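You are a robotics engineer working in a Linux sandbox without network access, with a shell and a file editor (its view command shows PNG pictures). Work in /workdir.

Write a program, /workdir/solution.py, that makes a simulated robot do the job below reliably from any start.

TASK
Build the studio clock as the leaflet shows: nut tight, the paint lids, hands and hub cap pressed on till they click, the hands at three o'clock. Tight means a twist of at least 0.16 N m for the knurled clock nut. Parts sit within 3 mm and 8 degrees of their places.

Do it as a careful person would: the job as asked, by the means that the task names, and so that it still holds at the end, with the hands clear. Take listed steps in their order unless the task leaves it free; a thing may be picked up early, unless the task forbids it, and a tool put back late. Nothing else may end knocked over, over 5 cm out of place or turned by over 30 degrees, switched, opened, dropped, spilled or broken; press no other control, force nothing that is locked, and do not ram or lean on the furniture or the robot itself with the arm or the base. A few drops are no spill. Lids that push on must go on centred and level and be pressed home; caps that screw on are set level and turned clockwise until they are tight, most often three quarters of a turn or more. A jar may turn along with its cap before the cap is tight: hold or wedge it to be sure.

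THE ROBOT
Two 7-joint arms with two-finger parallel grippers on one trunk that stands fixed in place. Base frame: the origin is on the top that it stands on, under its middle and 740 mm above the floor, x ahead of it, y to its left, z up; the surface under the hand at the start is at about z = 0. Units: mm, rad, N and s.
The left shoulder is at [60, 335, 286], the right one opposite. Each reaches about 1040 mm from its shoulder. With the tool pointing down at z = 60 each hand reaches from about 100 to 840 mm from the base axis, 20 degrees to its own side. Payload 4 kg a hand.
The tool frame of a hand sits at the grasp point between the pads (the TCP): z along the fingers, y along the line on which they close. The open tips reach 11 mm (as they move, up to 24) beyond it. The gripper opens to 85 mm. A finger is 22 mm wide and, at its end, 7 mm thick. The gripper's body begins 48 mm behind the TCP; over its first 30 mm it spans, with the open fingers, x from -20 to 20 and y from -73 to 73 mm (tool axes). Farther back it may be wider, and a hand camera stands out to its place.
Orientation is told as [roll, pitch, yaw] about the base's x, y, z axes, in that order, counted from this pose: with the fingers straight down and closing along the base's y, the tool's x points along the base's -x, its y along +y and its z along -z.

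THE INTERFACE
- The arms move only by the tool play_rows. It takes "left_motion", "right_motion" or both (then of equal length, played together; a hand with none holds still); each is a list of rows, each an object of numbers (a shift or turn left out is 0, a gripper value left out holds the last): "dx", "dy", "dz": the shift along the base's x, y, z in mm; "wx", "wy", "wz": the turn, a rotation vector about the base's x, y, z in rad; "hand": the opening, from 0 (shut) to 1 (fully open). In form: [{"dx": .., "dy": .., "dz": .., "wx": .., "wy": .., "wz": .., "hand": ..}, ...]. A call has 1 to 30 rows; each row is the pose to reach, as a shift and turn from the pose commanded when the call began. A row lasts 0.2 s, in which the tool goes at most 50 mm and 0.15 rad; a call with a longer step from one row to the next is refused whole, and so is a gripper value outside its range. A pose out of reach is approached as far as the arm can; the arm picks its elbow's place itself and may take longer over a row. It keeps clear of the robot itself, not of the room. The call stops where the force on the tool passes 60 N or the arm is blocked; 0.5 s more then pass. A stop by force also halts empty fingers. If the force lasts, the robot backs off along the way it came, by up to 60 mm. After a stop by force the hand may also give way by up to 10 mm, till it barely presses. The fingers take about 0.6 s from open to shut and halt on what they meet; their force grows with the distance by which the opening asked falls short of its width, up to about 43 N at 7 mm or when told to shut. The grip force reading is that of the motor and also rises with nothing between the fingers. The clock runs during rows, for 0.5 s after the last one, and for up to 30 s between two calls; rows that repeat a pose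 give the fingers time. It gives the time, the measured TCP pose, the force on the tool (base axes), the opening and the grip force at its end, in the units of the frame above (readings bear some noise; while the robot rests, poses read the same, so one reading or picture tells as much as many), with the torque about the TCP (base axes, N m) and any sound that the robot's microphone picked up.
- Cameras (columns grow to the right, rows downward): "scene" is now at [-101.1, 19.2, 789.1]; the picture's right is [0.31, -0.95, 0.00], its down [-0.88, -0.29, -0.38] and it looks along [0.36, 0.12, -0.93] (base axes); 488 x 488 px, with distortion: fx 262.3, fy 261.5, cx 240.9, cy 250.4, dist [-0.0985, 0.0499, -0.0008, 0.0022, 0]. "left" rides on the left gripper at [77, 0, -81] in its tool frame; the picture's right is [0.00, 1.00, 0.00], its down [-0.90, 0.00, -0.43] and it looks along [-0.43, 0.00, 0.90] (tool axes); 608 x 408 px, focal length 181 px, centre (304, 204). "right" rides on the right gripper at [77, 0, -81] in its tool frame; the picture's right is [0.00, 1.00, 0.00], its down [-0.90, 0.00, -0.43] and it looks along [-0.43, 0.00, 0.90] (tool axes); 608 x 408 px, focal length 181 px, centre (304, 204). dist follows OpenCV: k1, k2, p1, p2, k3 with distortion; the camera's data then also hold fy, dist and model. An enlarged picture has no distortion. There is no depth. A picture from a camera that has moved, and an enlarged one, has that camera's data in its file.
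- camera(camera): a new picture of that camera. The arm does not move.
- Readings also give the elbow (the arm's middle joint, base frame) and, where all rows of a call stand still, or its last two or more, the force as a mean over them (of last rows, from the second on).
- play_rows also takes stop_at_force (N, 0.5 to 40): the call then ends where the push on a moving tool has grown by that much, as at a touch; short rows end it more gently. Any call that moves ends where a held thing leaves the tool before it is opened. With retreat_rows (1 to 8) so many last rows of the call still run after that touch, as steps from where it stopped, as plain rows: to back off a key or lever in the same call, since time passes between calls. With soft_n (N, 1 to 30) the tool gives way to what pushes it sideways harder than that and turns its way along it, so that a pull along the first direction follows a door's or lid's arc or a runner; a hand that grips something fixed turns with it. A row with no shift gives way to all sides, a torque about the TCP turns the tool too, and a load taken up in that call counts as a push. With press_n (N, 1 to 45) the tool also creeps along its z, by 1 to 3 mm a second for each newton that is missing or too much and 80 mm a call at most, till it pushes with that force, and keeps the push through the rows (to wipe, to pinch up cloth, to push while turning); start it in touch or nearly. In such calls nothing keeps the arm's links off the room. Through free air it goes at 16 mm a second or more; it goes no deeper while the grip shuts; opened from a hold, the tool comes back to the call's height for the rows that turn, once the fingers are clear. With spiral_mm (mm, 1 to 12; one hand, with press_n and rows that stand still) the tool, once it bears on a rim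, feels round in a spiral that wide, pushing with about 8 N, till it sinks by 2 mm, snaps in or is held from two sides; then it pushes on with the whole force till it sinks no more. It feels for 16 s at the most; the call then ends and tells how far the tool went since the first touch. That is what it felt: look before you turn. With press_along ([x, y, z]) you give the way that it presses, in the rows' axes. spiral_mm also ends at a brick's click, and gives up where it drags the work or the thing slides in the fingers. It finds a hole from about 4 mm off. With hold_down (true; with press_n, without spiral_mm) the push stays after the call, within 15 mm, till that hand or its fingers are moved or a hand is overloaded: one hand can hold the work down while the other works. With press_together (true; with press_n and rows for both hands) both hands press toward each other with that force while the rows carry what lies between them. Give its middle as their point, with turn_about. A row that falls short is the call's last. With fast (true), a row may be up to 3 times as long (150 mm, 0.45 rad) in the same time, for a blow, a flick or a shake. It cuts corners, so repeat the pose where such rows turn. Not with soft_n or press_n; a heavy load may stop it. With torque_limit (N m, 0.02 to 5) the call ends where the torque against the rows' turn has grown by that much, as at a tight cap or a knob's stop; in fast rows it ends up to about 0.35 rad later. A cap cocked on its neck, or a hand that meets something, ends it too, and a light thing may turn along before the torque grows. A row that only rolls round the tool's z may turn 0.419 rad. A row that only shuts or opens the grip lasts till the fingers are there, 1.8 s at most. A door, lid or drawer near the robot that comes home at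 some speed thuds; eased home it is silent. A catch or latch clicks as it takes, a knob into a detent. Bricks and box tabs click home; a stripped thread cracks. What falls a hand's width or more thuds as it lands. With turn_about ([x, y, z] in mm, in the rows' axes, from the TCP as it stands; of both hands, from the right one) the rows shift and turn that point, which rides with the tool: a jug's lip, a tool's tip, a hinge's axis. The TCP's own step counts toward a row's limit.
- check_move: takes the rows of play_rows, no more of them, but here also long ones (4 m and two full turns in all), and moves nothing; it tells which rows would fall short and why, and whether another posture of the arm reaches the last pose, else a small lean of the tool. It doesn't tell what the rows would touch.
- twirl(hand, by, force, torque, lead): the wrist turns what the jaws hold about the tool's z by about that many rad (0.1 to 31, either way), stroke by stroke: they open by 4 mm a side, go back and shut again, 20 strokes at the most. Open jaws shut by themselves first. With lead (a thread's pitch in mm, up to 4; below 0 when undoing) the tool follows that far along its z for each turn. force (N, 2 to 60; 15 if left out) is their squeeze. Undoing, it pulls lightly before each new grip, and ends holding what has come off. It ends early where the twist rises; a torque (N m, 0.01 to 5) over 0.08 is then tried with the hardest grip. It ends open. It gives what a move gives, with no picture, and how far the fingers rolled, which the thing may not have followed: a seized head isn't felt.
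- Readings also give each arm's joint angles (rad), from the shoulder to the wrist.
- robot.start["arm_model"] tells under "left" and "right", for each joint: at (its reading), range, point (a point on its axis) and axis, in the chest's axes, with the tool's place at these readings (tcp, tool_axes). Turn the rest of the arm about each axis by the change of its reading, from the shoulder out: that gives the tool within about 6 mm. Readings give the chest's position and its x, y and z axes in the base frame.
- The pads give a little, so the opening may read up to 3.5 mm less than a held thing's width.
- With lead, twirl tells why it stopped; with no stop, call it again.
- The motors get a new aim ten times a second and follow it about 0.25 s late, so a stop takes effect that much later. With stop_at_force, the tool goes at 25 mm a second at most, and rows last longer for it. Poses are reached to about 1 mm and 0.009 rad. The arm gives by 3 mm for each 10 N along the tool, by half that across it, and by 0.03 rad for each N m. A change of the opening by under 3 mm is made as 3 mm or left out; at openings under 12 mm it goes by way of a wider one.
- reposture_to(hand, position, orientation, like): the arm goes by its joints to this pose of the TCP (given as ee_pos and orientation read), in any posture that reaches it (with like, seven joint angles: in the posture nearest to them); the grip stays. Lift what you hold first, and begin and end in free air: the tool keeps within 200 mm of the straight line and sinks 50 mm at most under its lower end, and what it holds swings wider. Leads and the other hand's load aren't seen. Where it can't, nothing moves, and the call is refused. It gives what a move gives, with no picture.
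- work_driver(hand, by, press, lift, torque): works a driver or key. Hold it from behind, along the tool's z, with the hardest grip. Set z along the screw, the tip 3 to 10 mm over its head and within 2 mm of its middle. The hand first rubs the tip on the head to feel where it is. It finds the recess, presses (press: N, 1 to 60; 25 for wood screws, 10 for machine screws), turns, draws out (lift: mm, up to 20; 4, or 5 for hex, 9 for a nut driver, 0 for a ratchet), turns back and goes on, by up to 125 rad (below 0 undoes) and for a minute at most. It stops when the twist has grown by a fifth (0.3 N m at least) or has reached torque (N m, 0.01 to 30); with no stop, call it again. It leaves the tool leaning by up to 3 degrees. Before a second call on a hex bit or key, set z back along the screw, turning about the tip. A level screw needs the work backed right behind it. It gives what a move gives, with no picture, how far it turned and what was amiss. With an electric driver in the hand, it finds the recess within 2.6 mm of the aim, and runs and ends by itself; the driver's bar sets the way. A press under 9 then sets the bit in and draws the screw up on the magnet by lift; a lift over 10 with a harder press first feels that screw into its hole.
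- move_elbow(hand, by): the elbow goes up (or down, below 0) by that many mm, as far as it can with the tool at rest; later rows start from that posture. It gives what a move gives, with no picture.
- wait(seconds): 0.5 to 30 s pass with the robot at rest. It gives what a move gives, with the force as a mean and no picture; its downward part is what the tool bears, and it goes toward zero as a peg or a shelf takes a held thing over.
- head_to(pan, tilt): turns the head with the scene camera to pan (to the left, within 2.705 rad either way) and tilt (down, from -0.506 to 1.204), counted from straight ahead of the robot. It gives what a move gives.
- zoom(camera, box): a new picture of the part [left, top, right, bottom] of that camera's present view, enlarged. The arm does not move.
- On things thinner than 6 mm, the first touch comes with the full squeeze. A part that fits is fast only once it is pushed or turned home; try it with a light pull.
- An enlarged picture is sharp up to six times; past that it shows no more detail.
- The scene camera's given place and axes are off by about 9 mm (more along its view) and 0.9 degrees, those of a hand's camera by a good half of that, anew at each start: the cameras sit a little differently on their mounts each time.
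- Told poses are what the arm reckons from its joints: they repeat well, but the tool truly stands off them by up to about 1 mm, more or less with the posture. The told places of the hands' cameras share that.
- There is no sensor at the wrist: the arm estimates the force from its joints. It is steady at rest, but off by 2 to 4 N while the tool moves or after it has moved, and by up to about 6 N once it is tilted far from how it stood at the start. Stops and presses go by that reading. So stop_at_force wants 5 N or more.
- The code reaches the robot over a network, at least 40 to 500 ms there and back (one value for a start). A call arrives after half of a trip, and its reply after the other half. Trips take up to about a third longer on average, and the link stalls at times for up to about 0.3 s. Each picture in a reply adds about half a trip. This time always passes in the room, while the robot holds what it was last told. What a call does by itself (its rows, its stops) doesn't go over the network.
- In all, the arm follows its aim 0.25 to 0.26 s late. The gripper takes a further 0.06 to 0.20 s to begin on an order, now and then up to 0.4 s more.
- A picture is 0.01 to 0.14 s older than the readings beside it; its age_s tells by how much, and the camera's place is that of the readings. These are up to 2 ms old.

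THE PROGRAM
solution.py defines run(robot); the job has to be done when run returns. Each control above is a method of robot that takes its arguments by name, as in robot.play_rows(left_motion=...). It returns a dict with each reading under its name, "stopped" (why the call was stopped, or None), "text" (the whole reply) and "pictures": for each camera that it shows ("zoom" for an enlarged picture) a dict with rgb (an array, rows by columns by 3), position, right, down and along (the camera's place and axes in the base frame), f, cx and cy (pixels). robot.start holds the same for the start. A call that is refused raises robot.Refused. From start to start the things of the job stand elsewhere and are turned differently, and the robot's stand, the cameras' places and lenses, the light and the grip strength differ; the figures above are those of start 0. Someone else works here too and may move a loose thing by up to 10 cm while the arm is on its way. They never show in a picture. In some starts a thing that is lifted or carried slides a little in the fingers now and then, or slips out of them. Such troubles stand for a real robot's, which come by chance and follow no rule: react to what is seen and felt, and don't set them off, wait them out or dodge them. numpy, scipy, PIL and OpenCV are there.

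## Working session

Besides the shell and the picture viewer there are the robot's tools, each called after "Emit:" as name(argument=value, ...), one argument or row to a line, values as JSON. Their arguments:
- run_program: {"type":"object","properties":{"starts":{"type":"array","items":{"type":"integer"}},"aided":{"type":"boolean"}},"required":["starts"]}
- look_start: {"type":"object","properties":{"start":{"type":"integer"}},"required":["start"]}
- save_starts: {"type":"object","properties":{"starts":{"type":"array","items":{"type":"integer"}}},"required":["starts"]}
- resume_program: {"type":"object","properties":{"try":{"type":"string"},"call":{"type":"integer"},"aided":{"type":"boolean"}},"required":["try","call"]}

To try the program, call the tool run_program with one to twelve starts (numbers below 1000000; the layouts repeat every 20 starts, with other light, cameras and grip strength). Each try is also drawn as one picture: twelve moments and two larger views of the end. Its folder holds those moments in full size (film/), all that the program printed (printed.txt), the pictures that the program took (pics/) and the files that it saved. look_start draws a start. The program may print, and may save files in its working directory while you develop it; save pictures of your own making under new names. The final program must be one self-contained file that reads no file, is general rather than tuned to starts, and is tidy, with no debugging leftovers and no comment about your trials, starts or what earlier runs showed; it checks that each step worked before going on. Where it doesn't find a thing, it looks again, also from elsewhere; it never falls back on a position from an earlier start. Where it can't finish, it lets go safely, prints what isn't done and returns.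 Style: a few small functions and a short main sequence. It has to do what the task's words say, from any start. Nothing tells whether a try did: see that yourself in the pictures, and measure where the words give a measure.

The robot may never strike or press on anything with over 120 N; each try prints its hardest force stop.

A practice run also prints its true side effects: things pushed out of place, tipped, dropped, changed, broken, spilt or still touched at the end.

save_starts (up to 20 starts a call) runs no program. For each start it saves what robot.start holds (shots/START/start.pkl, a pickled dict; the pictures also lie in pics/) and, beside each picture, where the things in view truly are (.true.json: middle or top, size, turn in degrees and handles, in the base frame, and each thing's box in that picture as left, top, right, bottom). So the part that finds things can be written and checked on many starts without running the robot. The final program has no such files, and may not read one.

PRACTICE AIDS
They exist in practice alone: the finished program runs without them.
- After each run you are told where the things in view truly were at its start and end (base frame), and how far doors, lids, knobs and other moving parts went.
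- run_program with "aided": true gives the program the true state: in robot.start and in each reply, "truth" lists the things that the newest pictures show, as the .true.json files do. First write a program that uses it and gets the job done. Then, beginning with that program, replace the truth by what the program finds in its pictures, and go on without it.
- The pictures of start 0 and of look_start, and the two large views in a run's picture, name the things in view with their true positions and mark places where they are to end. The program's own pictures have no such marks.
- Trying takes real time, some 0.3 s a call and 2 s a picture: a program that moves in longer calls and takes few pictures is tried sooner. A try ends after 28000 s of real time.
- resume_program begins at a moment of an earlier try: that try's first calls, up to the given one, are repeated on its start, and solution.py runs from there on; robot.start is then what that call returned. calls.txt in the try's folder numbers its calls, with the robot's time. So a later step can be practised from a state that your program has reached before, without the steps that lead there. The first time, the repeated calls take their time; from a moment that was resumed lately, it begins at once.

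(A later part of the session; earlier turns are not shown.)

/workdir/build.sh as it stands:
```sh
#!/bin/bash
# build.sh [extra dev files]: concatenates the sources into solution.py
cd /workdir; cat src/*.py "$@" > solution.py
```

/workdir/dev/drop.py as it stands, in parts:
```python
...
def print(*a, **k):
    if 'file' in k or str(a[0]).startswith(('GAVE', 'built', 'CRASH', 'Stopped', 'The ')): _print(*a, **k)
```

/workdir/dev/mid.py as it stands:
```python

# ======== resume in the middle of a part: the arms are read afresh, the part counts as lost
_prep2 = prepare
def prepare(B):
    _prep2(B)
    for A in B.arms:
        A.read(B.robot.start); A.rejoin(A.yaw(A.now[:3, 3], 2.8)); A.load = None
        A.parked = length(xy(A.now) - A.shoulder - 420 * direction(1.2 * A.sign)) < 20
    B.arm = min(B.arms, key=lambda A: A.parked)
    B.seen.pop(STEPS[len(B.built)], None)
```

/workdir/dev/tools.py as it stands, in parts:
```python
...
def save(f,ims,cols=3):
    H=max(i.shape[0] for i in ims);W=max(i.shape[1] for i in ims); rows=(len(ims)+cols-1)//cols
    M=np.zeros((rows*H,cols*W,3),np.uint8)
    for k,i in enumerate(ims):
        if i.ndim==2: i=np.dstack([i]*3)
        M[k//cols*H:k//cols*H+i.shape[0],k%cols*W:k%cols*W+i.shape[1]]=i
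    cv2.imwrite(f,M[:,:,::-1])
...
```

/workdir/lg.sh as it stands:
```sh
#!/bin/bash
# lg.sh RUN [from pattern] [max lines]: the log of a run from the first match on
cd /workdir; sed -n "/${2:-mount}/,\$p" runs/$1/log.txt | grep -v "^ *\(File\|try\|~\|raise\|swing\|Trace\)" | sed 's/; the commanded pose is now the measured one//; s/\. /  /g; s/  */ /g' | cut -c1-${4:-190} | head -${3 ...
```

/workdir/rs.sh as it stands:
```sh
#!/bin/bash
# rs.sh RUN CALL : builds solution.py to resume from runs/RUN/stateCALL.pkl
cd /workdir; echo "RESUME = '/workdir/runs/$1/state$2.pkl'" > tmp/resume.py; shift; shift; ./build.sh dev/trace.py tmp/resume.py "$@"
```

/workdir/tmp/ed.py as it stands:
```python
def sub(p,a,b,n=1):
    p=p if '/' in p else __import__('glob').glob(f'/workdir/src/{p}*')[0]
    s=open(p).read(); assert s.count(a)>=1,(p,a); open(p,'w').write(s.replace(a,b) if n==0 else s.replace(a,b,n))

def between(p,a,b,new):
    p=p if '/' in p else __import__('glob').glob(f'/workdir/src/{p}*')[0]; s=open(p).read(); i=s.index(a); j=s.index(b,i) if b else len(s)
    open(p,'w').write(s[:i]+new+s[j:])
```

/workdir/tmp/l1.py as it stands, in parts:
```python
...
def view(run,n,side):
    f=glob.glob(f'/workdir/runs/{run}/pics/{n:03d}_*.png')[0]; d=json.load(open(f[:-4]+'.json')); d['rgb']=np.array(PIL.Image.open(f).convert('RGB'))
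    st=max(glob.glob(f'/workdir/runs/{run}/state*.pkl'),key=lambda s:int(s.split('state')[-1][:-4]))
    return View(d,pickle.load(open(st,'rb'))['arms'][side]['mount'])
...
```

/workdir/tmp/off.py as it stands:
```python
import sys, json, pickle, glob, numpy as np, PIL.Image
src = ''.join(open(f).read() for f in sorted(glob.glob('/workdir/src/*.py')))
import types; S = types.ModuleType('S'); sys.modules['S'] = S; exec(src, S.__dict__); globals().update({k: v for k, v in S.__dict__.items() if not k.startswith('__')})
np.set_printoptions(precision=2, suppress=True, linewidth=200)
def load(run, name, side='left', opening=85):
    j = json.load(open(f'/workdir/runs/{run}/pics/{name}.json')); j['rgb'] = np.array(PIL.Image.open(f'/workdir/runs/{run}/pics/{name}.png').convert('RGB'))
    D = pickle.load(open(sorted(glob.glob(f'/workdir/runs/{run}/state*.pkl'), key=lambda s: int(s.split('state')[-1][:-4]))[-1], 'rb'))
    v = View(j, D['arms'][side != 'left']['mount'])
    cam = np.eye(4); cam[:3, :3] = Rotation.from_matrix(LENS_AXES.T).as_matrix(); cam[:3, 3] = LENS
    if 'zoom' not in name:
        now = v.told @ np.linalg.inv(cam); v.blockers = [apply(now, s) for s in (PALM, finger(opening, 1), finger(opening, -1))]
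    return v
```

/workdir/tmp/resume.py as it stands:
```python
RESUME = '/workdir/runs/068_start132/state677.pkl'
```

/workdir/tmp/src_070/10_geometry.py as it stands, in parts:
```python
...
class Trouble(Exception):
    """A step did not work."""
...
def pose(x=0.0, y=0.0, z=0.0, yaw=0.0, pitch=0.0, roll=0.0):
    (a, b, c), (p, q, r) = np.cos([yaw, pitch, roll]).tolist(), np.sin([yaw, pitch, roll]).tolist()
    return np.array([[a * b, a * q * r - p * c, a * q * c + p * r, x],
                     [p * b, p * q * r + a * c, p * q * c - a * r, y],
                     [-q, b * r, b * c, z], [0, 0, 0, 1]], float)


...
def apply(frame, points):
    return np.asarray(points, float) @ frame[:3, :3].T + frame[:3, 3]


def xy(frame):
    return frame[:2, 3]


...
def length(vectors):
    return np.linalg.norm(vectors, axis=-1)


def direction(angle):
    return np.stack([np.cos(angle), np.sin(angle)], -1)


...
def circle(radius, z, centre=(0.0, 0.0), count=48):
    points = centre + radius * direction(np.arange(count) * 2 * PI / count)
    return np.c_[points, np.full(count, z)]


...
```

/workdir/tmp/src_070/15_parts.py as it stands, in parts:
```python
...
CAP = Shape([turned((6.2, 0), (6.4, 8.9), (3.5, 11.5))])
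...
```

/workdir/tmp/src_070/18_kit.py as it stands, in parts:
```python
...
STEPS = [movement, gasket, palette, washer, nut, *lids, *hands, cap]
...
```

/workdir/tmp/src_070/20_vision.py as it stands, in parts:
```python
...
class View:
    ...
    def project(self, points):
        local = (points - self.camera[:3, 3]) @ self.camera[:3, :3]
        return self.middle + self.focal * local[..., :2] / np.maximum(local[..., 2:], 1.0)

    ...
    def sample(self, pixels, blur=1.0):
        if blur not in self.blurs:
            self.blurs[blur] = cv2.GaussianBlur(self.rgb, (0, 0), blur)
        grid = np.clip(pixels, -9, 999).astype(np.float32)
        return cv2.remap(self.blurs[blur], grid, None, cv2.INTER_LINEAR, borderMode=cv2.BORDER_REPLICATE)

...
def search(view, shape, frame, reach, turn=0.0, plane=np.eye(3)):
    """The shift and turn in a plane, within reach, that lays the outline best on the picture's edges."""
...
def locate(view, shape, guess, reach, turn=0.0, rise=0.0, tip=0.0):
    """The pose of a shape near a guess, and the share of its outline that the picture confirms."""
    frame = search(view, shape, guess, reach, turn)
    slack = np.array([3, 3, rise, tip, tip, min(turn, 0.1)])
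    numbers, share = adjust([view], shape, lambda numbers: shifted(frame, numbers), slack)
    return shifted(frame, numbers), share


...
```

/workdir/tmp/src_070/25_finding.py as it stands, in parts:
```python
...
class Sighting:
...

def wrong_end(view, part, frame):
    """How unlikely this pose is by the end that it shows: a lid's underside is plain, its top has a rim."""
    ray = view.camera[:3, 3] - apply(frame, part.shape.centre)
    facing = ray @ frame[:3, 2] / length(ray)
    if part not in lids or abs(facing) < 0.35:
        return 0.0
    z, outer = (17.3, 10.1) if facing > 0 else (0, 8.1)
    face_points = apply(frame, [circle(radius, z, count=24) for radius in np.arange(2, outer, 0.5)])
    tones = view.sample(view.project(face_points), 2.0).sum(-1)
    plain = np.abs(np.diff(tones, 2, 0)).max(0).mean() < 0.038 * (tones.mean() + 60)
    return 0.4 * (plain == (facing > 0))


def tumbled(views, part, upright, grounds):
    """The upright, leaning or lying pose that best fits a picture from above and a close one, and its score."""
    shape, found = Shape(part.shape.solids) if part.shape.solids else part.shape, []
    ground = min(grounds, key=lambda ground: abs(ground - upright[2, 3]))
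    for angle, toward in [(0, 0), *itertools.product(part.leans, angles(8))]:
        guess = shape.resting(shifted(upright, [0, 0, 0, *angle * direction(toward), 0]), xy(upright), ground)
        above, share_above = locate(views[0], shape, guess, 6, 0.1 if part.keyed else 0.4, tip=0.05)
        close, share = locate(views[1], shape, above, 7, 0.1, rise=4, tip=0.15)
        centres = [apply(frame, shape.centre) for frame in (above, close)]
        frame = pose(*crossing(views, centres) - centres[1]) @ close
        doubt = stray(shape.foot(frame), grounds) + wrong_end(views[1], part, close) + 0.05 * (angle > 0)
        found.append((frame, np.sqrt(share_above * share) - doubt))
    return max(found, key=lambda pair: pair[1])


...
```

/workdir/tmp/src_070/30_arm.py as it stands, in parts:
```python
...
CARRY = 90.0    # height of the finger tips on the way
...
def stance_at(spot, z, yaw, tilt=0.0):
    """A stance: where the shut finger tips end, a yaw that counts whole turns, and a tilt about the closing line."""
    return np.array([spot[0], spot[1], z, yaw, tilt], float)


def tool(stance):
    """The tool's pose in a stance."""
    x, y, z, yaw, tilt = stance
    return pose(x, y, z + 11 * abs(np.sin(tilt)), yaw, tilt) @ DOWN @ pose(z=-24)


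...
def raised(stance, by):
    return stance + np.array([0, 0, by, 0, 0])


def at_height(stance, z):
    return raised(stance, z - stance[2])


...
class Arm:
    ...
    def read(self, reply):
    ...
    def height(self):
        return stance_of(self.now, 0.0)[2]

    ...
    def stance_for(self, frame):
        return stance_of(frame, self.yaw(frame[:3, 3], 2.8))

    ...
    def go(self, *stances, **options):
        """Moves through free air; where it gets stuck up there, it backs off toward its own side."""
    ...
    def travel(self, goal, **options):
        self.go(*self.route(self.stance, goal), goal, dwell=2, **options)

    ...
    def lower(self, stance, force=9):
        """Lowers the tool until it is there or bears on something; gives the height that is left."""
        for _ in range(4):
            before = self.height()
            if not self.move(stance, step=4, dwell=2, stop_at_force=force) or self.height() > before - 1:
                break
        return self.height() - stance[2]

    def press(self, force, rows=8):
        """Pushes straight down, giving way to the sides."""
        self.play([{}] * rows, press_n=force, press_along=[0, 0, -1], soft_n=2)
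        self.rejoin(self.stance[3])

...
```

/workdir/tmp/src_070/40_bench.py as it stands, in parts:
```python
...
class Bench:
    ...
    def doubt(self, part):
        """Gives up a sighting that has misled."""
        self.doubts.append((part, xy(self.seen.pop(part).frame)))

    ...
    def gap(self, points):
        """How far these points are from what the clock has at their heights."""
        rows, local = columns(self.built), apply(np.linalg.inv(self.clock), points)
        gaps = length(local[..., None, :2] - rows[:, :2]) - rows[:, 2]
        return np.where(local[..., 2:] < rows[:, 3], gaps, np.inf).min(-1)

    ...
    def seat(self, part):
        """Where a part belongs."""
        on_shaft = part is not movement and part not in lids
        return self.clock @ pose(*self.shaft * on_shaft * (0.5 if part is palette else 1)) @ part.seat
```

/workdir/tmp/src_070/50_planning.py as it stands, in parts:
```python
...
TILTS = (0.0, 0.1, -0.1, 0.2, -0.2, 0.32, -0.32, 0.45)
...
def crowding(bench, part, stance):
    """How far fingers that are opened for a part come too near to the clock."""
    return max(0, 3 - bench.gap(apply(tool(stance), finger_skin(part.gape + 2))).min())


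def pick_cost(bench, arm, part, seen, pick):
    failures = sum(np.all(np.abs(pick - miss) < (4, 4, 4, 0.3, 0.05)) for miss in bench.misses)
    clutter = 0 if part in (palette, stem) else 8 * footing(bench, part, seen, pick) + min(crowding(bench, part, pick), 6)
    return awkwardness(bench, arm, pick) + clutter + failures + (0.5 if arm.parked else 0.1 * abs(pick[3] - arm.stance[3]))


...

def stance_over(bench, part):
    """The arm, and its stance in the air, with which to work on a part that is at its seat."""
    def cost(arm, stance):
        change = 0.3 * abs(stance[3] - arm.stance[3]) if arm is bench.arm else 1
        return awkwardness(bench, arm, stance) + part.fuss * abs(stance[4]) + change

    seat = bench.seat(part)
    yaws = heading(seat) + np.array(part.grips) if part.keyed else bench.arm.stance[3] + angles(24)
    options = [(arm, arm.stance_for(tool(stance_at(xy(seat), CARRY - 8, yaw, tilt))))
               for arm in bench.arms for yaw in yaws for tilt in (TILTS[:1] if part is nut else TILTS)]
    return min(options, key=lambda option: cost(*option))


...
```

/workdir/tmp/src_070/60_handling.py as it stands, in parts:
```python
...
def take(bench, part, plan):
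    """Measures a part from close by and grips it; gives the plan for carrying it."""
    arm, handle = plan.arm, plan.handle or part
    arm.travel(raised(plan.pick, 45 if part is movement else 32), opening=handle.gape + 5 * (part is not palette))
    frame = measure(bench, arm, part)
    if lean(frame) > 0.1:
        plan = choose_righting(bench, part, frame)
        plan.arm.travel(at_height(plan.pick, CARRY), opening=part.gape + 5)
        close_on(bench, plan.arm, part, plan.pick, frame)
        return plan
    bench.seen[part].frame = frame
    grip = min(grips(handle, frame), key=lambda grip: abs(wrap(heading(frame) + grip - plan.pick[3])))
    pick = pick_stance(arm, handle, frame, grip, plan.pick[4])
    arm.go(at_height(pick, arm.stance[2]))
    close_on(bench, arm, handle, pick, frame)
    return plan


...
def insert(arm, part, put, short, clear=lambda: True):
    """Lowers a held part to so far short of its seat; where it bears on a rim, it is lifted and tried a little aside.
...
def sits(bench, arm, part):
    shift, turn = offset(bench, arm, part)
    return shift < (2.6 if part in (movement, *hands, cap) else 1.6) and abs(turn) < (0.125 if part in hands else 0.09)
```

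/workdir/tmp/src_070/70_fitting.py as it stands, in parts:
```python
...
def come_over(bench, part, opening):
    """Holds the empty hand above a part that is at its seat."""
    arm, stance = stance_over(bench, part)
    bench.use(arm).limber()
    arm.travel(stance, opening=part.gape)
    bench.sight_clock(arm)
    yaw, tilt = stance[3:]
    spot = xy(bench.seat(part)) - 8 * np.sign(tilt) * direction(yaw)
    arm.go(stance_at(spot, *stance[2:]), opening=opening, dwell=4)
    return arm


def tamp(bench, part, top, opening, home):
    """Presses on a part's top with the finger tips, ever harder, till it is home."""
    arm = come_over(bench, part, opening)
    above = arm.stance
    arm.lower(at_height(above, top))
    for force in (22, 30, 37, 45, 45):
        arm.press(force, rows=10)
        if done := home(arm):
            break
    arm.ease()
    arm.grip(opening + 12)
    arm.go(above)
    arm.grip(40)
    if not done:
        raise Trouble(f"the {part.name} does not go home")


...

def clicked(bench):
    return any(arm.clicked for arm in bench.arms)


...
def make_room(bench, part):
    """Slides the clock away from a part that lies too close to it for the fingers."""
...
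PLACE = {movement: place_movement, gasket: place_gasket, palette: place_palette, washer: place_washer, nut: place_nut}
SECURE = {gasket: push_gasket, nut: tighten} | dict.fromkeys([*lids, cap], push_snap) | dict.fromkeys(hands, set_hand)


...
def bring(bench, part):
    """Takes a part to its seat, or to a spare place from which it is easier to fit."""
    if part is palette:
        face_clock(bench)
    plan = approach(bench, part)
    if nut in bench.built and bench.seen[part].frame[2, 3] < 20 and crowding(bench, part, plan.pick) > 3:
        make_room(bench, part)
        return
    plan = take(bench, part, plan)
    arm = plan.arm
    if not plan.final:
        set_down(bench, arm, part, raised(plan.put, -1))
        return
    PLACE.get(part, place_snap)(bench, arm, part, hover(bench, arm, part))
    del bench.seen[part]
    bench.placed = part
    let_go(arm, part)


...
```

```bash
cd /workdir && cat > tmp/capend.py <<'E'
import sys; sys.path.insert(0,'/workdir/tmp')
from off import *
import re, os
out=[]; crops=[]
for log in sorted(glob.glob('/workdir/runs/0[5-7]*/log.txt')):
    run=log.split('/')[-2]; L=open(log).read().split('\n'); side='right'; take=None
    for i,l in enumerate(L):
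        m=re.search(r'choose \S+ (left|right)',l)
        if m: side=m.group(1)
        m=re.search(r'take hub cap #(\d+)',l)
        if m: take=int(m.group(1))
        elif 'take ' in l: take=None
        m=re.search(r'loc measure v(\d+) s(\S+) \[(.*?)\]',l)
        if m and take and float(m.group(2))>0.55:
            f=np.array(m.group(3).split(),float)
            names=sorted([(int(os.path.basename(p).split('_')[0]),os.path.basename(p)[:-4]) for p in glob.glob(f'/workdir/runs/{run}/pics/*_zoom.png')])
            best=None
            for n,name in names:
                if take<=n<=take+14:
                    v=load(run,name,side); 
                    if abs(v.focal-1083)>400: continue
                    fr,s=locate(v,CAP,pose(*f[:3]),1.5,0,rise=1)
                    if best is None or s>best[0]: best=(s,v,fr)
            if best and best[0]>0.55:
                s,v,fr=best
                t=lambda *r: v.sample(v.project(apply(fr,[circle(x,11.5,count=24) for x in r]))).sum(-1)
                print(run,take,f'{s:.2f}', ' '.join(f'{t(r).mean():4.0f}' for r in (0.5,1,1.5,2,2.5,3,4,5)), f'ratio {t(1,1.5).mean()/t(3.5,4.5).mean():.2f} med {np.median(t(1,1.5,2))/np.median(t(3.5,4.5)):.2f}')
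                c=v.project(apply(fr,(0,0,8))).astype(int); im=np.pad(v.rgb,((60,60),(60,60),(0,0)))[c[1]:c[1]+120,c[0]:c[0]+120]
                crops.append(im.astype(np.uint8))
            take=None
while len(crops)%12: crops.append(crops[0]*0)
PIL.Image.fromarray(np.vstack([np.hstack(crops[i:i+12]) for i in range(0,len(crops),12)])).save('/workdir/tmp/m.png')
E
python3 tmp/capend.py | awk '{print $1,$2,$(NF-2),$NF}' | tr '\n' ';' | cut -c1-3500
```

```text
Traceback (most recent call last):
  File "/workdir/tmp/capend.py", line 32, in <module>
    PIL.Image.fromarray(np.vstack([np.hstack(crops[i:i+12]) for i in range(0,len(crops),12)])).save('/workdir/tmp/m.png')
                        ~~~~~~~~~^^^^^^^^^^^^^^^^^^^^^^^^^^^^^^^^^^^^^^^^^^^^^^^^^^^^^^^^^^^^
ValueError: need at least one array to concatenate
```

View /workdir/tmp/m.png

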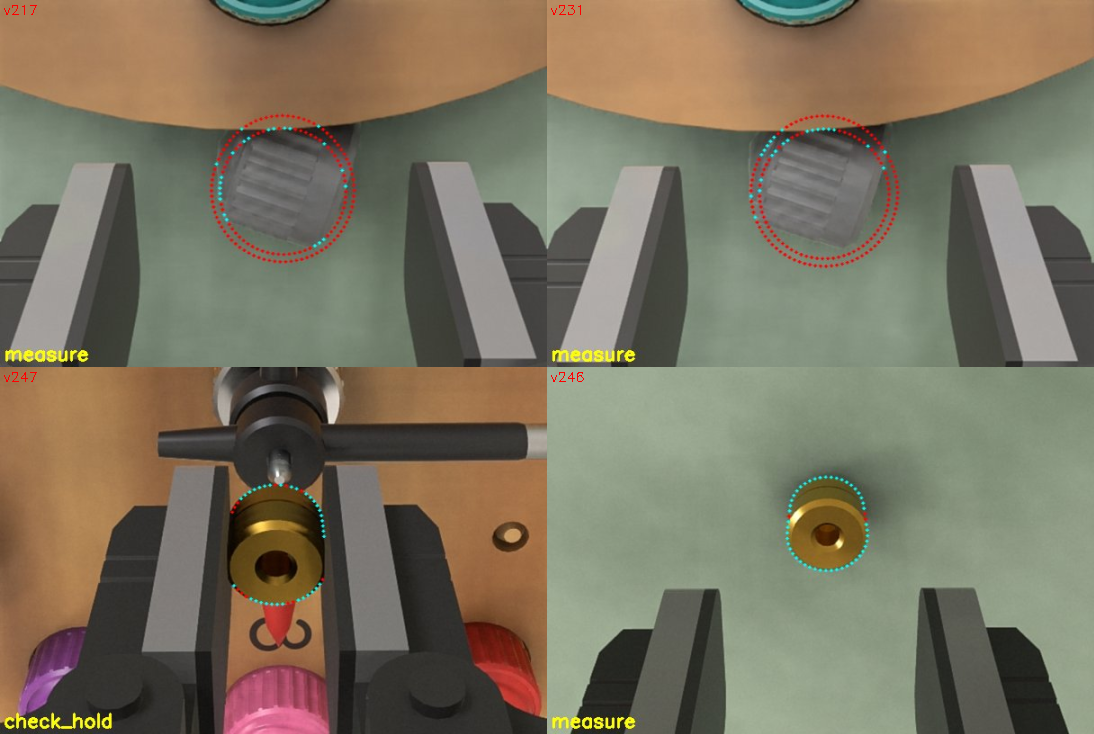

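```bash
cd /workdir && ls runs/071_start11/pics | grep -E "^10(4|5)" | head; cat runs/071_start11/pics/1045_zoom.json | cut -c1-400; ls runs/068_start120/pics | wc -l; grep -A2 "take hub cap" runs/068_start120/log.txt | cut -c1-150
```

```text
1042_right.json
1042_right.png
1043_zoom.json
1043_zoom.png
1044_zoom.json
1044_zoom.png
1045_zoom.json
1045_zoom.png
1046_zoom.json
1046_zoom.png
{"position": [429.0, -129.1, 404.4], "right": [1.0, -0.0016, -0.0011], "down": [-0.001, -0.902, 0.4316], "along": [-0.0016, -0.4316, -0.902], "f": 555.7, "cx": 260.0, "cy": 181.8, "age_s": 0.019}
432
   take hub cap #686 t1173
    choose 0.0 left [487.94 -97.96 2.15 1.83 0. ] [272.45 181.2 62.46 2.1 0. ] final True 
    refind True 0.94 [ 488.47 -100.17 0.  0.  0. ]
```

```bash
cd /workdir && python3 - <<'E'
s=open('tmp/capend.py').read()
s=s.replace("""                if take<=n<=take+14:
""","""                j=json.load(open(f'/workdir/runs/{run}/pics/{name}.json')); d=f[:3]+(0,0,6)-j['position']
                if length(d)<185 and length([j['cx']+j['f']*(d@j['right'])/(d@j['along'])-304,j['cy']+j['f']*(d@j['down'])/(d@j['along'])-204])<70:
""")
open('tmp/capend.py','w').write(s)
E
python3 tmp/capend.py | awk '{print $1,$(NF-2),$NF}' | sed 's/_start/s/' | tr '\n' ';' | cut -c1-3500
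```

```text
053s18 0.81 0.86;053s2 0.97 1.02;053s2 1.25 1.35;054s12 0.85 0.88;056s12 0.86 0.90;059s60 0.91 1.00;059s61 1.04 1.02;059s62 0.87 0.98;059s67 1.21 1.28;059s72 0.89 0.92;059s74 0.81 0.88;059s75 1.09 1.15;059s76 0.85 0.91;059s77 0.91 0.94;059s78 0.81 0.87;059s79 1.18 1.27;060s113 0.85 0.98;060s80 0.88 1.00;060s81 1.03 1.04;060s84 0.81 0.92;060s85 1.11 1.16;060s86 0.89 0.99;060s88 1.23 1.37;060s89 0.88 0.94;060s90 0.91 0.94;060s91 1.01 1.00;061s83 0.85 0.99;062s93 0.79 0.94;063s102 0.99 1.03;063s103 0.80 0.96;063s105 0.94 0.95;063s107 0.90 0.94;063s112 0.91 0.94;063s114 1.27 1.38;063s117 1.21 1.19;063s118 1.24 1.35;063s119 0.84 0.90;063s133 0.85 0.99;064s116 1.17 1.14;065s115 1.30 1.30;066s105 0.84 0.91;068s120 0.89 0.96;068s121 1.03 1.04;068s122 0.92 1.01;068s123 0.81 0.96;068s124 0.85 0.91;068s126 1.15 1.24;068s127 1.20 1.25;068s132 0.98 1.01;068s135 1.16 1.24;068s136 1.15 1.17;068s138 1.14 1.20;069s14 1.13 1.23;069s14 1.16 1.15;069s14 1.16 1.15;069s14 1.25 1.22;069s14 1.25 1.22;069s2 0.97 1.03;069s5 1.06 1.19;070s132 1.18 1.26;071s11 0.86 0.94;071s11 0.90 1.08;071s11 0.60 0.72;071s11 0.60 0.72;071s11 0.81 0.87;071s17 1.21 1.24;071s3 1.08 1.15;071s5 1.04 1.17;071s5 0.85 0.94;071s7 0.83 0.90;
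```

View /workdir/tmp/m.png

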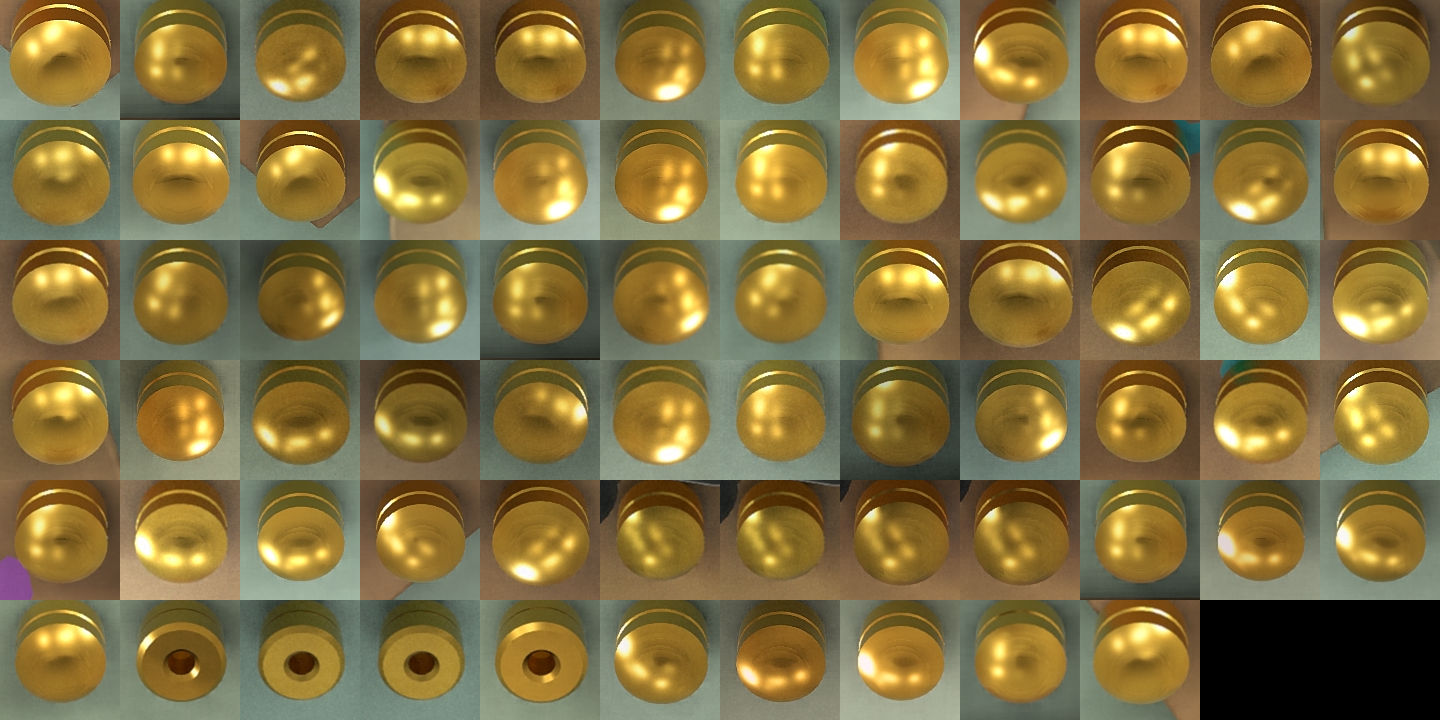

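```bash
cd /workdir && python3 - <<'E'
s=open('tmp/capend.py').read()
i=s.index("                print(run,take"); j=s.index("\n",i)
s=s[:i]+"                T=v.sample(v.project(apply(fr,[circle(x,10.5,count=24) for x in np.arange(1,4.6,0.5)])),2.0).sum(-1); print(f'{T.min()/np.median(T):.2f}')"+s[j:]
open('tmp/capend.py','w').write(s)
E
python3 tmp/capend.py | sort -n | tr '\n' ' '
```

```text
0.27 0.27 0.30 0.40 0.60 0.61 0.62 0.62 0.63 0.63 0.63 0.64 0.65 0.66 0.66 0.66 0.66 0.66 0.67 0.67 0.67 0.67 0.68 0.68 0.69 0.69 0.69 0.69 0.70 0.70 0.70 0.70 0.70 0.71 0.71 0.71 0.71 0.71 0.72 0.72 0.72 0.73 0.73 0.74 0.74 0.74 0.74 0.74 0.74 0.75 0.75 0.75 0.76 0.76 0.76 0.77 0.77 0.77 0.77 0.78 0.80 0.80 0.81 0.81 0.82 0.82 0.82 0.83 0.83 0.83 
```

```bash
cd /workdir && cat > tmp/e4.py <<'E'
import sys; sys.path.insert(0,'/workdir/tmp')
from ed import *
between('25', 'def wrong_end', 'def tumbled', '''def wrong_end(view, part, frame):
    """How unlikely this pose is by the end that it shows: a lid's underside is plain, the cap's has a dark bore."""
    def tones(z, inner, outer):
        points = [circle(radius, z, count=24) for radius in np.arange(inner, outer, 0.5)]
        return view.sample(view.project(apply(frame, points)), 2.0).sum(-1)

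    ray = view.camera[:3, 3] - apply(frame, part.shape.centre)
    facing = ray @ frame[:3, 2] / length(ray)
    if part not in (*lids, cap) or abs(facing) < 0.35:
        return 0.0
    if part is cap:
        end = tones(10.5 * (facing > 0), 1, 4.6)
        underside = end.min() < 0.47 * np.median(end)
    else:
        end = tones(17.3, 2, 10.1) if facing > 0 else tones(0, 2, 8.1)
        underside = np.abs(np.diff(end, 2, 0)).max(0).mean() < 0.038 * (end.mean() + 60)
    return 0.4 * (underside == (facing > 0))


''')
sub('50', '''    options = [(arm, arm.stance_for(tool(stance_at(xy(seat), CARRY - 8, yaw, tilt))))
               for arm in bench.arms for yaw in yaws for tilt in (TILTS[:1] if part is nut else TILTS)]
''', '''    options = [(arm, arm.stance_for(tool(stance_on(seat, yaw, tilt))))
               for arm in bench.arms for yaw in yaws for tilt in (TILTS[:1] if part is nut else TILTS)]
''')
sub('50', '''def stance_over(bench, part):''', '''def stance_on(seat, yaw, tilt):
    """The stance in the air with the lowest point of the finger tips above a seat."""
    return stance_at(xy(seat) - 8 * np.sign(tilt) * direction(yaw), CARRY - 8, yaw, tilt)


def stance_over(bench, part):''')
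sub('70', '''    yaw, tilt = stance[3:]
    spot = xy(bench.seat(part)) - 8 * np.sign(tilt) * direction(yaw)
    arm.go(stance_at(spot, *stance[2:]), opening=opening, dwell=4)
''', '''    arm.go(stance_on(bench.seat(part), *stance[3:]), opening=opening, dwell=4)
''')
sub('70', '''    """Presses on a part's top with the finger tips, ever harder, till it is home."""
    arm = come_over(bench, part, opening)
    above = arm.stance
    arm.lower(at_height(above, top))
    for force in (22, 30, 37, 45, 45):
        arm.press(force, rows=10)
        if done := home(arm):
            break
''', '''    """Presses on a part's top with the finger tips till it is home, ever harder while it does not give way."""
    arm = come_over(bench, part, opening)
    above, force = arm.stance, 22
    arm.lower(at_height(above, top))
    for _ in range(6):
        before = arm.height()
        arm.press(force, rows=10)
        if done := home(arm):
            break
        force = min(force + 8 * (arm.height() > before - 5), 45)
''')
sub('70', '''def clicked(bench):''', '''def push_washer(bench, part):
    """The washer may hang cocked on the thread."""
    if not sits(bench, bench.arm, part):
        tamp(bench, part, 33, 14, lambda arm: arm.height() < 33.5)


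def clicked(bench):''')
sub('70', '''SECURE = {gasket: push_gasket, nut: tighten} | dict.fromkeys([*lids, cap], push_snap) | dict.fromkeys(hands, set_hand)
''', '''SECURE = {gasket: push_gasket, washer: push_washer, nut: tighten, hour_hand: set_hand, minute_hand: set_hand,
          **dict.fromkeys([*lids, cap], push_snap)}
''')
sub('60', '''    arm.travel(raised(plan.pick, 45 if part is movement else 32), opening=handle.gape + 5 * (part is not palette))
''', '''    arm.travel(at_height(plan.pick, CARRY), opening=handle.gape + 5 * (part is not palette))
    if arm.lower(raised(plan.pick, 45 if part is movement else 32)) > 4:
        bench.doubt(part)
        raise Trouble(f"something is in the way above the {part.name}")
''')
sub('70', '''    if nut in bench.built and bench.seen[part].frame[2, 3] < 20 and crowding(bench, part, plan.pick) > 3:
        make_room(bench, part)
''', '''    if nut in bench.built and hemmed_in(bench, part, plan.pick):
        make_room(bench, part)
''')
sub('50', '''def pick_cost(''', '''def hemmed_in(bench, part, pick):
    """Whether a part on the table lies too close to the clock to be gripped or, after a mishap, to be seen whole."""
    frame = bench.seen[part].frame
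    return frame[2, 3] < 20 and (crowding(bench, part, pick) > 3 or bench.wary and bench.gap(apply(frame, (0, 0, 9))) < 18)


def pick_cost(''')
E
python3 tmp/e4.py && ./build.sh && python3 tmp/lint.py
cat > dev/placed.py <<'E'

# ======== resume with the part just let go at its seat
_prep3 = prepare
def prepare(B):
    _prep3(B); part = STEPS[len(B.built)]; B.placed = part; B.seen[part] = None
_att = attempt
def attempt(B, part):
    _att(B, part)
    if B.seen.get(part, 0) is None: del B.seen[part]
E
cat > dev/stop.py <<'E'

_mount9 = mount; _first = []
def mount(B, part):
    if part not in B.built: _first.append(part)
    if len(_first) > STOP_AFTER: raise Trouble('enough')
    _mount9(B, part)
E
echo "STOP_AFTER = 2" > tmp/sa.py; ./rs.sh 071_start0 257 dev/mid.py dev/placed.py tmp/sa.py dev/stop.py; sed -n 276,283p runs/071_start0/calls.txt
```

```text
long search 25
long spot 25
place_movement unused locals {'bench'}
place_gasket unused locals {'bench'}
place_palette unused locals {'bench'}
place_washer unused locals {'bench'}
place_snap unused locals {'bench'}
1894 lines
276 564.0 s play_rows
277 565.6 s play_rows
278 567.0 s play_rows
279 568.0 s play_rows
280 568.4 s zoom
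281 569.1 s zoom
282 570.3 s play_rows
283 575.6 s play_rows
```

Emit:
resume_program(
  try="071_start0",
  call=281,
  aided=true,
)

```text
start 0: the program ran to its end; ended at 580 s after 3 calls; force stops 0; side effects: none; picture: runs/072_start0/film.png
truly, at the start (base frame, mm): clock back middle [269.0, 181.0, 15.0], turned 96.0 degrees; clock movement middle [465.0, -249.0, 31.0], turned -164.0 degrees; rubber gasket middle [240.0, -10.0, 17.0], turned -90.0 degrees; wooden palette middle [317.0, 469.0, 34.0], turned 17.0 degrees; brass washer middle [290.0, -10.0, 17.0], turned -90.0 degrees; knurled clock nut middle [331.0, 14.0, 13.0], turned 11.0 degrees; yellow paint lid middle [146.0, 33.0, 11.0], turned -41.0 degrees; orange paint lid middle [179.0, -164.0, 11.0], turned 160.0 degrees; red paint lid middle [356.0, -208.0, 11.0], turned 40.0 degrees; pink paint lid middle [365.0, -90.0, 11.0], turned -104.0 degrees; purple paint lid middle [206.0, -248.0, 11.0], turned -165.0 degrees; blue paint lid middle [347.0, -157.0, 11.0], turned -76.0 degrees; teal paint lid middle [191.0, 27.0, 11.0], turned -101.0 degrees; green paint lid middle [416.0, -96.0, 11.0], turned -118.0 degrees; brown paint lid middle [217.0, -116.0, 11.0], turned -62.0 degrees; black paint lid middle [417.0, -161.0, 11.0], turned -83.0 degrees
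truly, at the end (base frame, mm): clock back middle [275.0, 232.0, 15.0], turned 38.0 degrees; clock movement middle [271.0, 236.0, 35.0], turned 38.0 degrees; rubber gasket middle [275.0, 231.0, 21.0], turned -52.0 degrees; wooden palette middle [246.0, 209.0, 26.0], turned 38.0 degrees; brass washer middle [275.0, 232.0, 41.0], turned -29.0 degrees; knurled clock nut middle [331.0, 14.0, 13.0], turned 11.0 degrees; yellow paint lid middle [146.0, 33.0, 11.0], turned -41.0 degrees; orange paint lid middle [179.0, -164.0, 11.0], turned 160.0 degrees; red paint lid middle [356.0, -208.0, 11.0], turned 40.0 degrees; pink paint lid middle [365.0, -90.0, 11.0], turned -104.0 degrees; purple paint lid middle [206.0, -248.0, 11.0], turned -165.0 degrees; blue paint lid middle [347.0, -157.0, 11.0], turned -76.0 degrees; teal paint lid middle [191.0, 27.0, 11.0], turned -101.0 degrees; green paint lid middle [416.0, -96.0, 11.0], turned -118.0 degrees; brown paint lid middle [217.0, -116.0, 11.0], turned -62.0 degrees; black paint lid middle [417.0, -161.0, 11.0], turned -83.0 degrees
Stopped: 'NoneType' object has no attribute 'view'. Not fitted: washer, nut, pink lid, red lid, orange lid, yellow lid, green lid, teal lid, blue lid, purple lid, white lid, grey lid, black lid, brown lid, hour hand, minute hand, hub cap
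built 3 cpu 0
```

```bash
cd /workdir && cat > dev/placed.py <<'E'

# ======== resume with the part just let go at its seat
_prep3 = prepare; _dummy = Sighting(1, pose(), None)
def prepare(B):
    _prep3(B); part = STEPS[len(B.built)]; B.placed = part; B.seen[part] = _dummy
_att = attempt
def attempt(B, part):
    _att(B, part)
    if B.seen.get(part) is _dummy: del B.seen[part]
E
./rs.sh 071_start0 257 dev/mid.py dev/placed.py tmp/sa.py dev/stop.py
```

```text
(no output)
```

Emit:
resume_program(
  try="071_start0",
  call=281,
  aided=true,
)

```text
start 0: the program ran to its end; ended at 869 s after 160 calls; force stops 0; side effects: none; picture: runs/073_start0/film.png
truly, at the start (base frame, mm): clock back middle [269.0, 181.0, 15.0], turned 96.0 degrees; clock movement middle [465.0, -249.0, 31.0], turned -164.0 degrees; rubber gasket middle [240.0, -10.0, 17.0], turned -90.0 degrees; wooden palette middle [317.0, 469.0, 34.0], turned 17.0 degrees; brass washer middle [290.0, -10.0, 17.0], turned -90.0 degrees; knurled clock nut middle [331.0, 14.0, 13.0], turned 11.0 degrees; yellow paint lid middle [146.0, 33.0, 11.0], turned -41.0 degrees; orange paint lid middle [179.0, -164.0, 11.0], turned 160.0 degrees; red paint lid middle [356.0, -208.0, 11.0], turned 40.0 degrees; pink paint lid middle [365.0, -90.0, 11.0], turned -104.0 degrees; purple paint lid middle [206.0, -248.0, 11.0], turned -165.0 degrees; blue paint lid middle [347.0, -157.0, 11.0], turned -76.0 degrees; teal paint lid middle [191.0, 27.0, 11.0], turned -101.0 degrees; green paint lid middle [416.0, -96.0, 11.0], turned -118.0 degrees; brown paint lid middle [217.0, -116.0, 11.0], turned -62.0 degrees; black paint lid middle [417.0, -161.0, 11.0], turned -83.0 degrees
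truly, at the end (base frame, mm): clock back middle [276.0, 232.0, 15.0], turned 22.0 degrees; clock movement middle [274.0, 237.0, 35.0], turned 21.0 degrees; wooden palette middle [242.0, 219.0, 26.0], turned 21.0 degrees; brass washer middle [277.0, 232.0, 31.0], turned -53.0 degrees; knurled clock nut middle [276.0, 232.0, 36.0], turned 57.0 degrees; yellow paint lid middle [146.0, 33.0, 11.0], turned -41.0 degrees; orange paint lid middle [179.0, -164.0, 11.0], turned 160.0 degrees; red paint lid middle [356.0, -208.0, 11.0], turned 40.0 degrees; pink paint lid middle [365.0, -90.0, 11.0], turned -104.0 degrees; purple paint lid middle [206.0, -248.0, 11.0], turned -165.0 degrees; blue paint lid middle [347.0, -157.0, 11.0], turned -76.0 degrees; teal paint lid middle [191.0, 27.0, 11.0], turned -101.0 degrees; green paint lid middle [416.0, -96.0, 11.0], turned -118.0 degrees; brown paint lid middle [217.0, -116.0, 11.0], turned -62.0 degrees; black paint lid middle [417.0, -161.0, 11.0], turned -83.0 degrees; grey paint lid middle [322.0, -256.0, 11.0], turned -161.0 degrees
Stopped: enough. Not fitted: pink lid, red lid, orange lid, yellow lid, green lid, teal lid, blue lid, purple lid, white lid, grey lid, black lid, brown lid, hour hand, minute hand, hub cap
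built 5 cpu 18
```

```bash
cd /workdir; ./lg.sh 073_start0 "mount washer" 18 150; echo "STOP_AFTER = 1" > tmp/sa.py; ./rs.sh 071_start5 919 dev/mid.py tmp/sa.py dev/stop.py; sed -n 931,936p runs/071_start5/calls.txt; sed -n 1036,1041p runs/071_start11/calls.txt
```

```text
 mount washer #257 t569
 loc sight_clock v1 s0.98 [274.35 231.72 -0.55 37.75 0.13] d [0.38 0.53 0.13] -0.4
 loc offset v2 s0.48 [274.42 228.69 29.15 37.75 0 ] d [-0.16 -2.92 0 ] 0.0
 sits False
 tamp washer #259 t569
 stance_over right [274.58 231.61 82 -1.7 0 ]
 loc sight_clock v3 s0.99 [274.21 231.83 -0.56 37.77 0.14] d [-0.14 0.11 -0.01] 0.0
 lower 1.0 [274.36 230.55 33.98 -1.7 0 ] F[-0.9 -0.9 2.2] o13.6 
 press 22 None [274.97 232.05 31.13 -1.71 0.02] F[-1.9 -2.8 21 ] o13.9 
 press 1.5 None [274.26 228.22 32.48 -1.72 0 ] F[-0.1 0.6 1.9] o13.6 
 grip 26 -> [274.26 228.22 32.58 -1.72 0 ] F[-0.2 0.7 2 ] o25.5 
 grip 40 -> [273.83 231.77 81.65 -1.7 -0.01] F[0.3 0.9 1.3] o39.4 
 loc sight_clock v4 s0.98 [274.65 232.25 -0.7 37.71 0.15] d [ 0.44 0.42 -0.14] -0.1
 loc offset v5 s0.56 [274.64 231.49 29 37.71 0 ] d [-0.23 -0.65 0 ] 0.0
 sits True
 mount nut #271 t590
 bring nut #271 t590
 choose 0.2 right [331.3 13.89 10.11 -3.14 0 ] [274.88 232.14 31.5 -1.7 0 ] final True 
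931 1769.8 s play_rows
932 1771.0 s play_rows
933 1771.7 s play_rows
934 1776.7 s play_rows
935 1777.8 s play_rows
936 1781.5 s reposture_to
1036 1865.7 s play_rows
1037 1867.4 s play_rows
1038 1869.0 s play_rows
1039 1871.0 s play_rows
1040 1872.3 s check_move
1041 1877.1 s play_rows
```

Emit:
resume_program(
  try="071_start5",
  call=933,
  aided=true,
)

```text
start 5: the program ran to its end; ended at 2131 s after 173 calls; force stops 0; side effects: none; picture: runs/074_start5/film.png
truly, at the start (base frame, mm): clock back middle [297.0, 248.0, 15.0], turned -64.0 degrees; clock movement middle [496.0, -143.0, 31.0], turned 103.0 degrees; rubber gasket middle [226.0, 38.0, 17.0], turned -87.0 degrees; wooden palette middle [275.0, 524.0, 34.0], turned -7.0 degrees; brass washer middle [275.0, 41.0, 17.0], turned -87.0 degrees; knurled clock nut middle [337.0, 2.0, 13.0], turned -110.0 degrees; yellow paint lid middle [110.0, 11.0, 11.0], turned 61.0 degrees; orange paint lid middle [155.0, -96.0, 11.0], turned -77.0 degrees; red paint lid middle [253.0, -46.0, 11.0], turned 73.0 degrees; pink paint lid middle [368.0, -50.0, 11.0], turned -91.0 degrees; purple paint lid middle [375.0, -201.0, 11.0], turned 38.0 degrees; blue paint lid middle [370.0, -151.0, 11.0], turned 2.0 degrees; teal paint lid middle [303.0, -50.0, 11.0], turned -99.0 degrees; green paint lid middle [414.0, -52.0, 11.0], turned -93.0 degrees; brown paint lid middle [282.0, -178.0, 11.0], turned 65.0 degrees; black paint lid middle [485.0, -78.0, 11.0], turned -96.0 degrees
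truly, at the end (base frame, mm): clock back middle [288.0, 266.0, 15.0], turned 15.0 degrees; wooden palette middle [254.0, 256.0, 26.0], turned 16.0 degrees; knurled clock nut middle [288.0, 265.0, 36.0], turned -50.0 degrees; yellow paint lid middle [267.0, 342.0, 36.0], turned 18.0 degrees; orange paint lid middle [308.0, 343.0, 36.0], turned -136.0 degrees; red paint lid middle [344.0, 323.0, 36.0], turned 74.0 degrees; pink paint lid middle [365.0, 287.0, 36.0], turned -30.0 degrees; purple paint lid middle [366.0, 246.0, 36.0], turned 39.0 degrees; blue paint lid middle [346.0, 210.0, 36.0], turned -169.0 degrees; teal paint lid middle [310.0, 188.0, 36.0], turned -142.0 degrees; green paint lid middle [269.0, 188.0, 36.0], turned -91.0 degrees; brown paint lid middle [282.0, -178.0, 11.0], turned 65.0 degrees; black paint lid middle [485.0, -78.0, 11.0], turned -96.0 degrees; grey paint lid middle [211.0, 285.0, 36.0], turned 39.0 degrees; white paint lid middle [231.0, 321.0, 36.0], turned 144.0 degrees; short clock hand middle [395.0, 66.0, 12.0], turned -147.0 degrees
#962 grey lid is not where it was
#1031 right arm  row 14 (right hand): held thing left tool; comman
Stopped: enough. Not fitted: black lid, brown lid, hour hand, minute hand, hub cap
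built 15 cpu 53
```

```bash
cd /workdir && ./lg.sh 074_start5 "mount grey" 200 130 | grep "make_room\|righting\|TROUBLE\|tumbled\|sits\|snap"; ./rs.sh 071_start11 944 dev/mid.py
```

```text
 sits False
 tumbled v6 v7 0.28 [341.56 131.97 22.75] axis [-0.99 0.09 -0.07]
 !! TROUBLE the grey lid is not where it was
 make_room grey lid #968 t1865
 tumbled v12 v13 0.49 [341.74 137.06 8.34] axis [-1 0.07 0.01]
 choose_righting 5.4 right [328.77 137.95 0.6 -1.64 0 ] [337.6 -90 4.05 -1.57 0 ]
 tumbled v15 v16 0.58 [346.69 -88.21 11.29] axis [-1 -0.01 0 ]
 choose_righting 1.2 right [336.64 -88.27 0.6 -3.14 0.8 ] [ 412.29 -150 5.18 -3.14 -0.6 ]
 tumbled v18 v19 0.57 [ 416.09 -149.41 -3.27] axis [0.05 0.06 1 ]
 !! TROUBLE the right arm was stopped: stopped in row 14 (right hand): the held thing left the tool
 sits False
 press 25 None [211.17 288.6 32.46 -1.57 0 ] F[-0.2 -2.6 24.6] o23.6 heard: snap
 sits True
```

Emit:
resume_program(
  try="071_start11",
  call=1039,
  aided=true,
)

```text
start 11: the program ran to its end; ended at 2041 s after 97 calls; force stops 0; side effects: none; picture: runs/075_start11/film.png
truly, at the start (base frame, mm): clock back middle [300.0, 218.0, 15.0], turned 170.0 degrees; clock movement middle [575.0, -75.0, 31.0], turned 148.0 degrees; rubber gasket middle [240.0, 40.0, 17.0], turned -90.0 degrees; wooden palette middle [252.0, 501.0, 34.0], turned 1.0 degrees; brass washer middle [290.0, 40.0, 17.0], turned -90.0 degrees; knurled clock nut middle [337.0, 8.0, 13.0], turned -114.0 degrees; yellow paint lid middle [115.0, 15.0, 11.0], turned 127.0 degrees; orange paint lid middle [267.0, -95.0, 11.0], turned -48.0 degrees; red paint lid middle [466.0, -106.0, 11.0], turned 123.0 degrees; pink paint lid middle [346.0, -52.0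, 11.0], turned -86.0 degrees; purple paint lid middle [335.0, -200.0, 11.0], turned -116.0 degrees; blue paint lid middle [278.0, -153.0, 11.0], turned 89.0 degrees; teal paint lid middle [175.0, -34.0, 11.0], turned -120.0 degrees; green paint lid middle [462.0, -49.0, 11.0], turned 87.0 degrees; brown paint lid middle [192.0, -82.0, 11.0], turned -116.0 degrees; black paint lid middle [417.0, -130.0, 11.0], turned -100.0 degrees
truly, at the end (base frame, mm): wooden palette middle [304.0, 255.0, 26.0], turned -99.0 degrees; brass washer middle [298.0, 219.0, 31.0], turned 35.0 degrees; knurled clock nut middle [299.0, 219.0, 36.0], turned -152.0 degrees; yellow paint lid middle [378.0, 206.0, 36.0], turned -138.0 degrees; orange paint lid middle [361.0, 169.0, 36.0], turned -57.0 degrees; red paint lid middle [327.0, 144.0, 36.0], turned 32.0 degrees; pink paint lid middle [286.0, 140.0, 36.0], turned -51.0 degrees; purple paint lid middle [248.0, 157.0, 36.0], turned -94.0 degrees; blue paint lid middle [224.0, 191.0, 36.0], turned 143.0 degrees; teal paint lid middle [220.0, 232.0, 36.0], turned -99.0 degrees; green paint lid middle [237.0, 270.0, 36.0], turned 63.0 degrees; brown paint lid middle [270.0, 294.0, 36.0], turned 74.0 degrees; black paint lid middle [311.0, 298.0, 36.0], turned -65.0 degrees; grey paint lid middle [349.0, 281.0, 36.0], turned -160.0 degrees; white paint lid middle [373.0, 247.0, 36.0], turned 11.0 degrees; short clock hand middle [296.0, 206.0, 48.0], turned -100.0 degrees
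built 20 cpu 19
```

```bash
cd /workdir; ./lg.sh 075_start11 "mount hub" 200 130 | grep "make_room\|righting\|TROUBLE\|tumbled\|sits\|snap\|measure"; cp -r src tmp/src_075; ls runs/075_start11/ | head -8; ls runs/075_start11/*.jpg | tail -3
```

```text
 sits False
 loc measure v5 s0.77 [ 370.25 -208.06 -1.02 0 0 ] d [ 0.08 -1.64 -1.02] 0.0
 tumbled v6 v7 0.57 [ 370.19 -206.39 10.88] axis [-0.03 -0.06 -1 ]
 choose_righting 6.5 left [ 370.25 -206.31 0.6 1.02 -0.4 ] [ 369.85 -120.09 -3.07 0.52 1 ]
 loc measure v8 s0.88 [ 382.84 -111.37 -0.43 -53.81 0 ] d [ 0.48 0.13 -4.55] 0.0
 press 22 None [298.31 218.66 71.58 2.45 0 ] F[-0.8 1.5 21.5] o0.0 heard: snap | hardest press of base, trunk or arm so far: 34 N 
 sits True
 sits True
 sits True
 sits True
calls.txt
film
film.png
hold1013.pkl
log.txt
pics
printed.txt
solution.py
runs/075_start11/v018.jpg
runs/075_start11/v019.jpg
runs/075_start11/v020.jpg
```

```bash
cd /workdir && grep -l "hardest press of base" runs/0[4-7]*/log.txt; for r in $(grep -l "hardest press of base" runs/0[5-7]*/log.txt); do echo $r; grep -n -m1 -B7 "hardest press of base" $r | sed 's/  */ /g' | cut -c1-230; done | head -90
```

```text
runs/075_start11/log.txt
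runs/075_start11/log.txt
31- swing left [380. 335.]
32- choose_righting 6.5 left [ 370.25 -206.31 0.6 1.02 -0.4 ] [ 369.85 -120.09 -3.07 0.52 1. ]
33- lower 0.4 [ 369.94 -206.1 1.01 1.02 -0.4 ] F[0. 0.1 0.5] o25.6 
34- grip 0 -> [ 369.94 -206.1 1.21 1.02 -0.4 ] F[0.1 0. 0.8] o12.7 
35- set_down left hub cap #992 t1968
36- move stopped in row [ 370.53 -120.69 9.75 0.52 1. ] F[ 0. -1.1 0.8] o12.7 the left forearm leant on something, up to 25 N | stops so far: 1 | stopped in row 4 (left hand): the arm was blocked (forearm on something outside) q[ 
37- move fell short [ 370.83 -121.88 4.45 0.52 0.99] F[ 0.9 -1.7 0.5] o12.7 the left forearm leant on something, up to 21 N | stops so far: 1 q[ 0.11 1.61 -1.27 1.01 0.42 1.37 1.78]
38: move fell short [ 370.69 -122.66 5.14 0.52 1. ] F[ 0.9 0.3 -1.9] o12.7 the left forearm leant on something, up to 32 N | hardest press of base, trunk or arm so far: 32 N | stops so far: 1 q[ 0.11 1.61 -1.27 1.01 0.42 1.36 1.78
```

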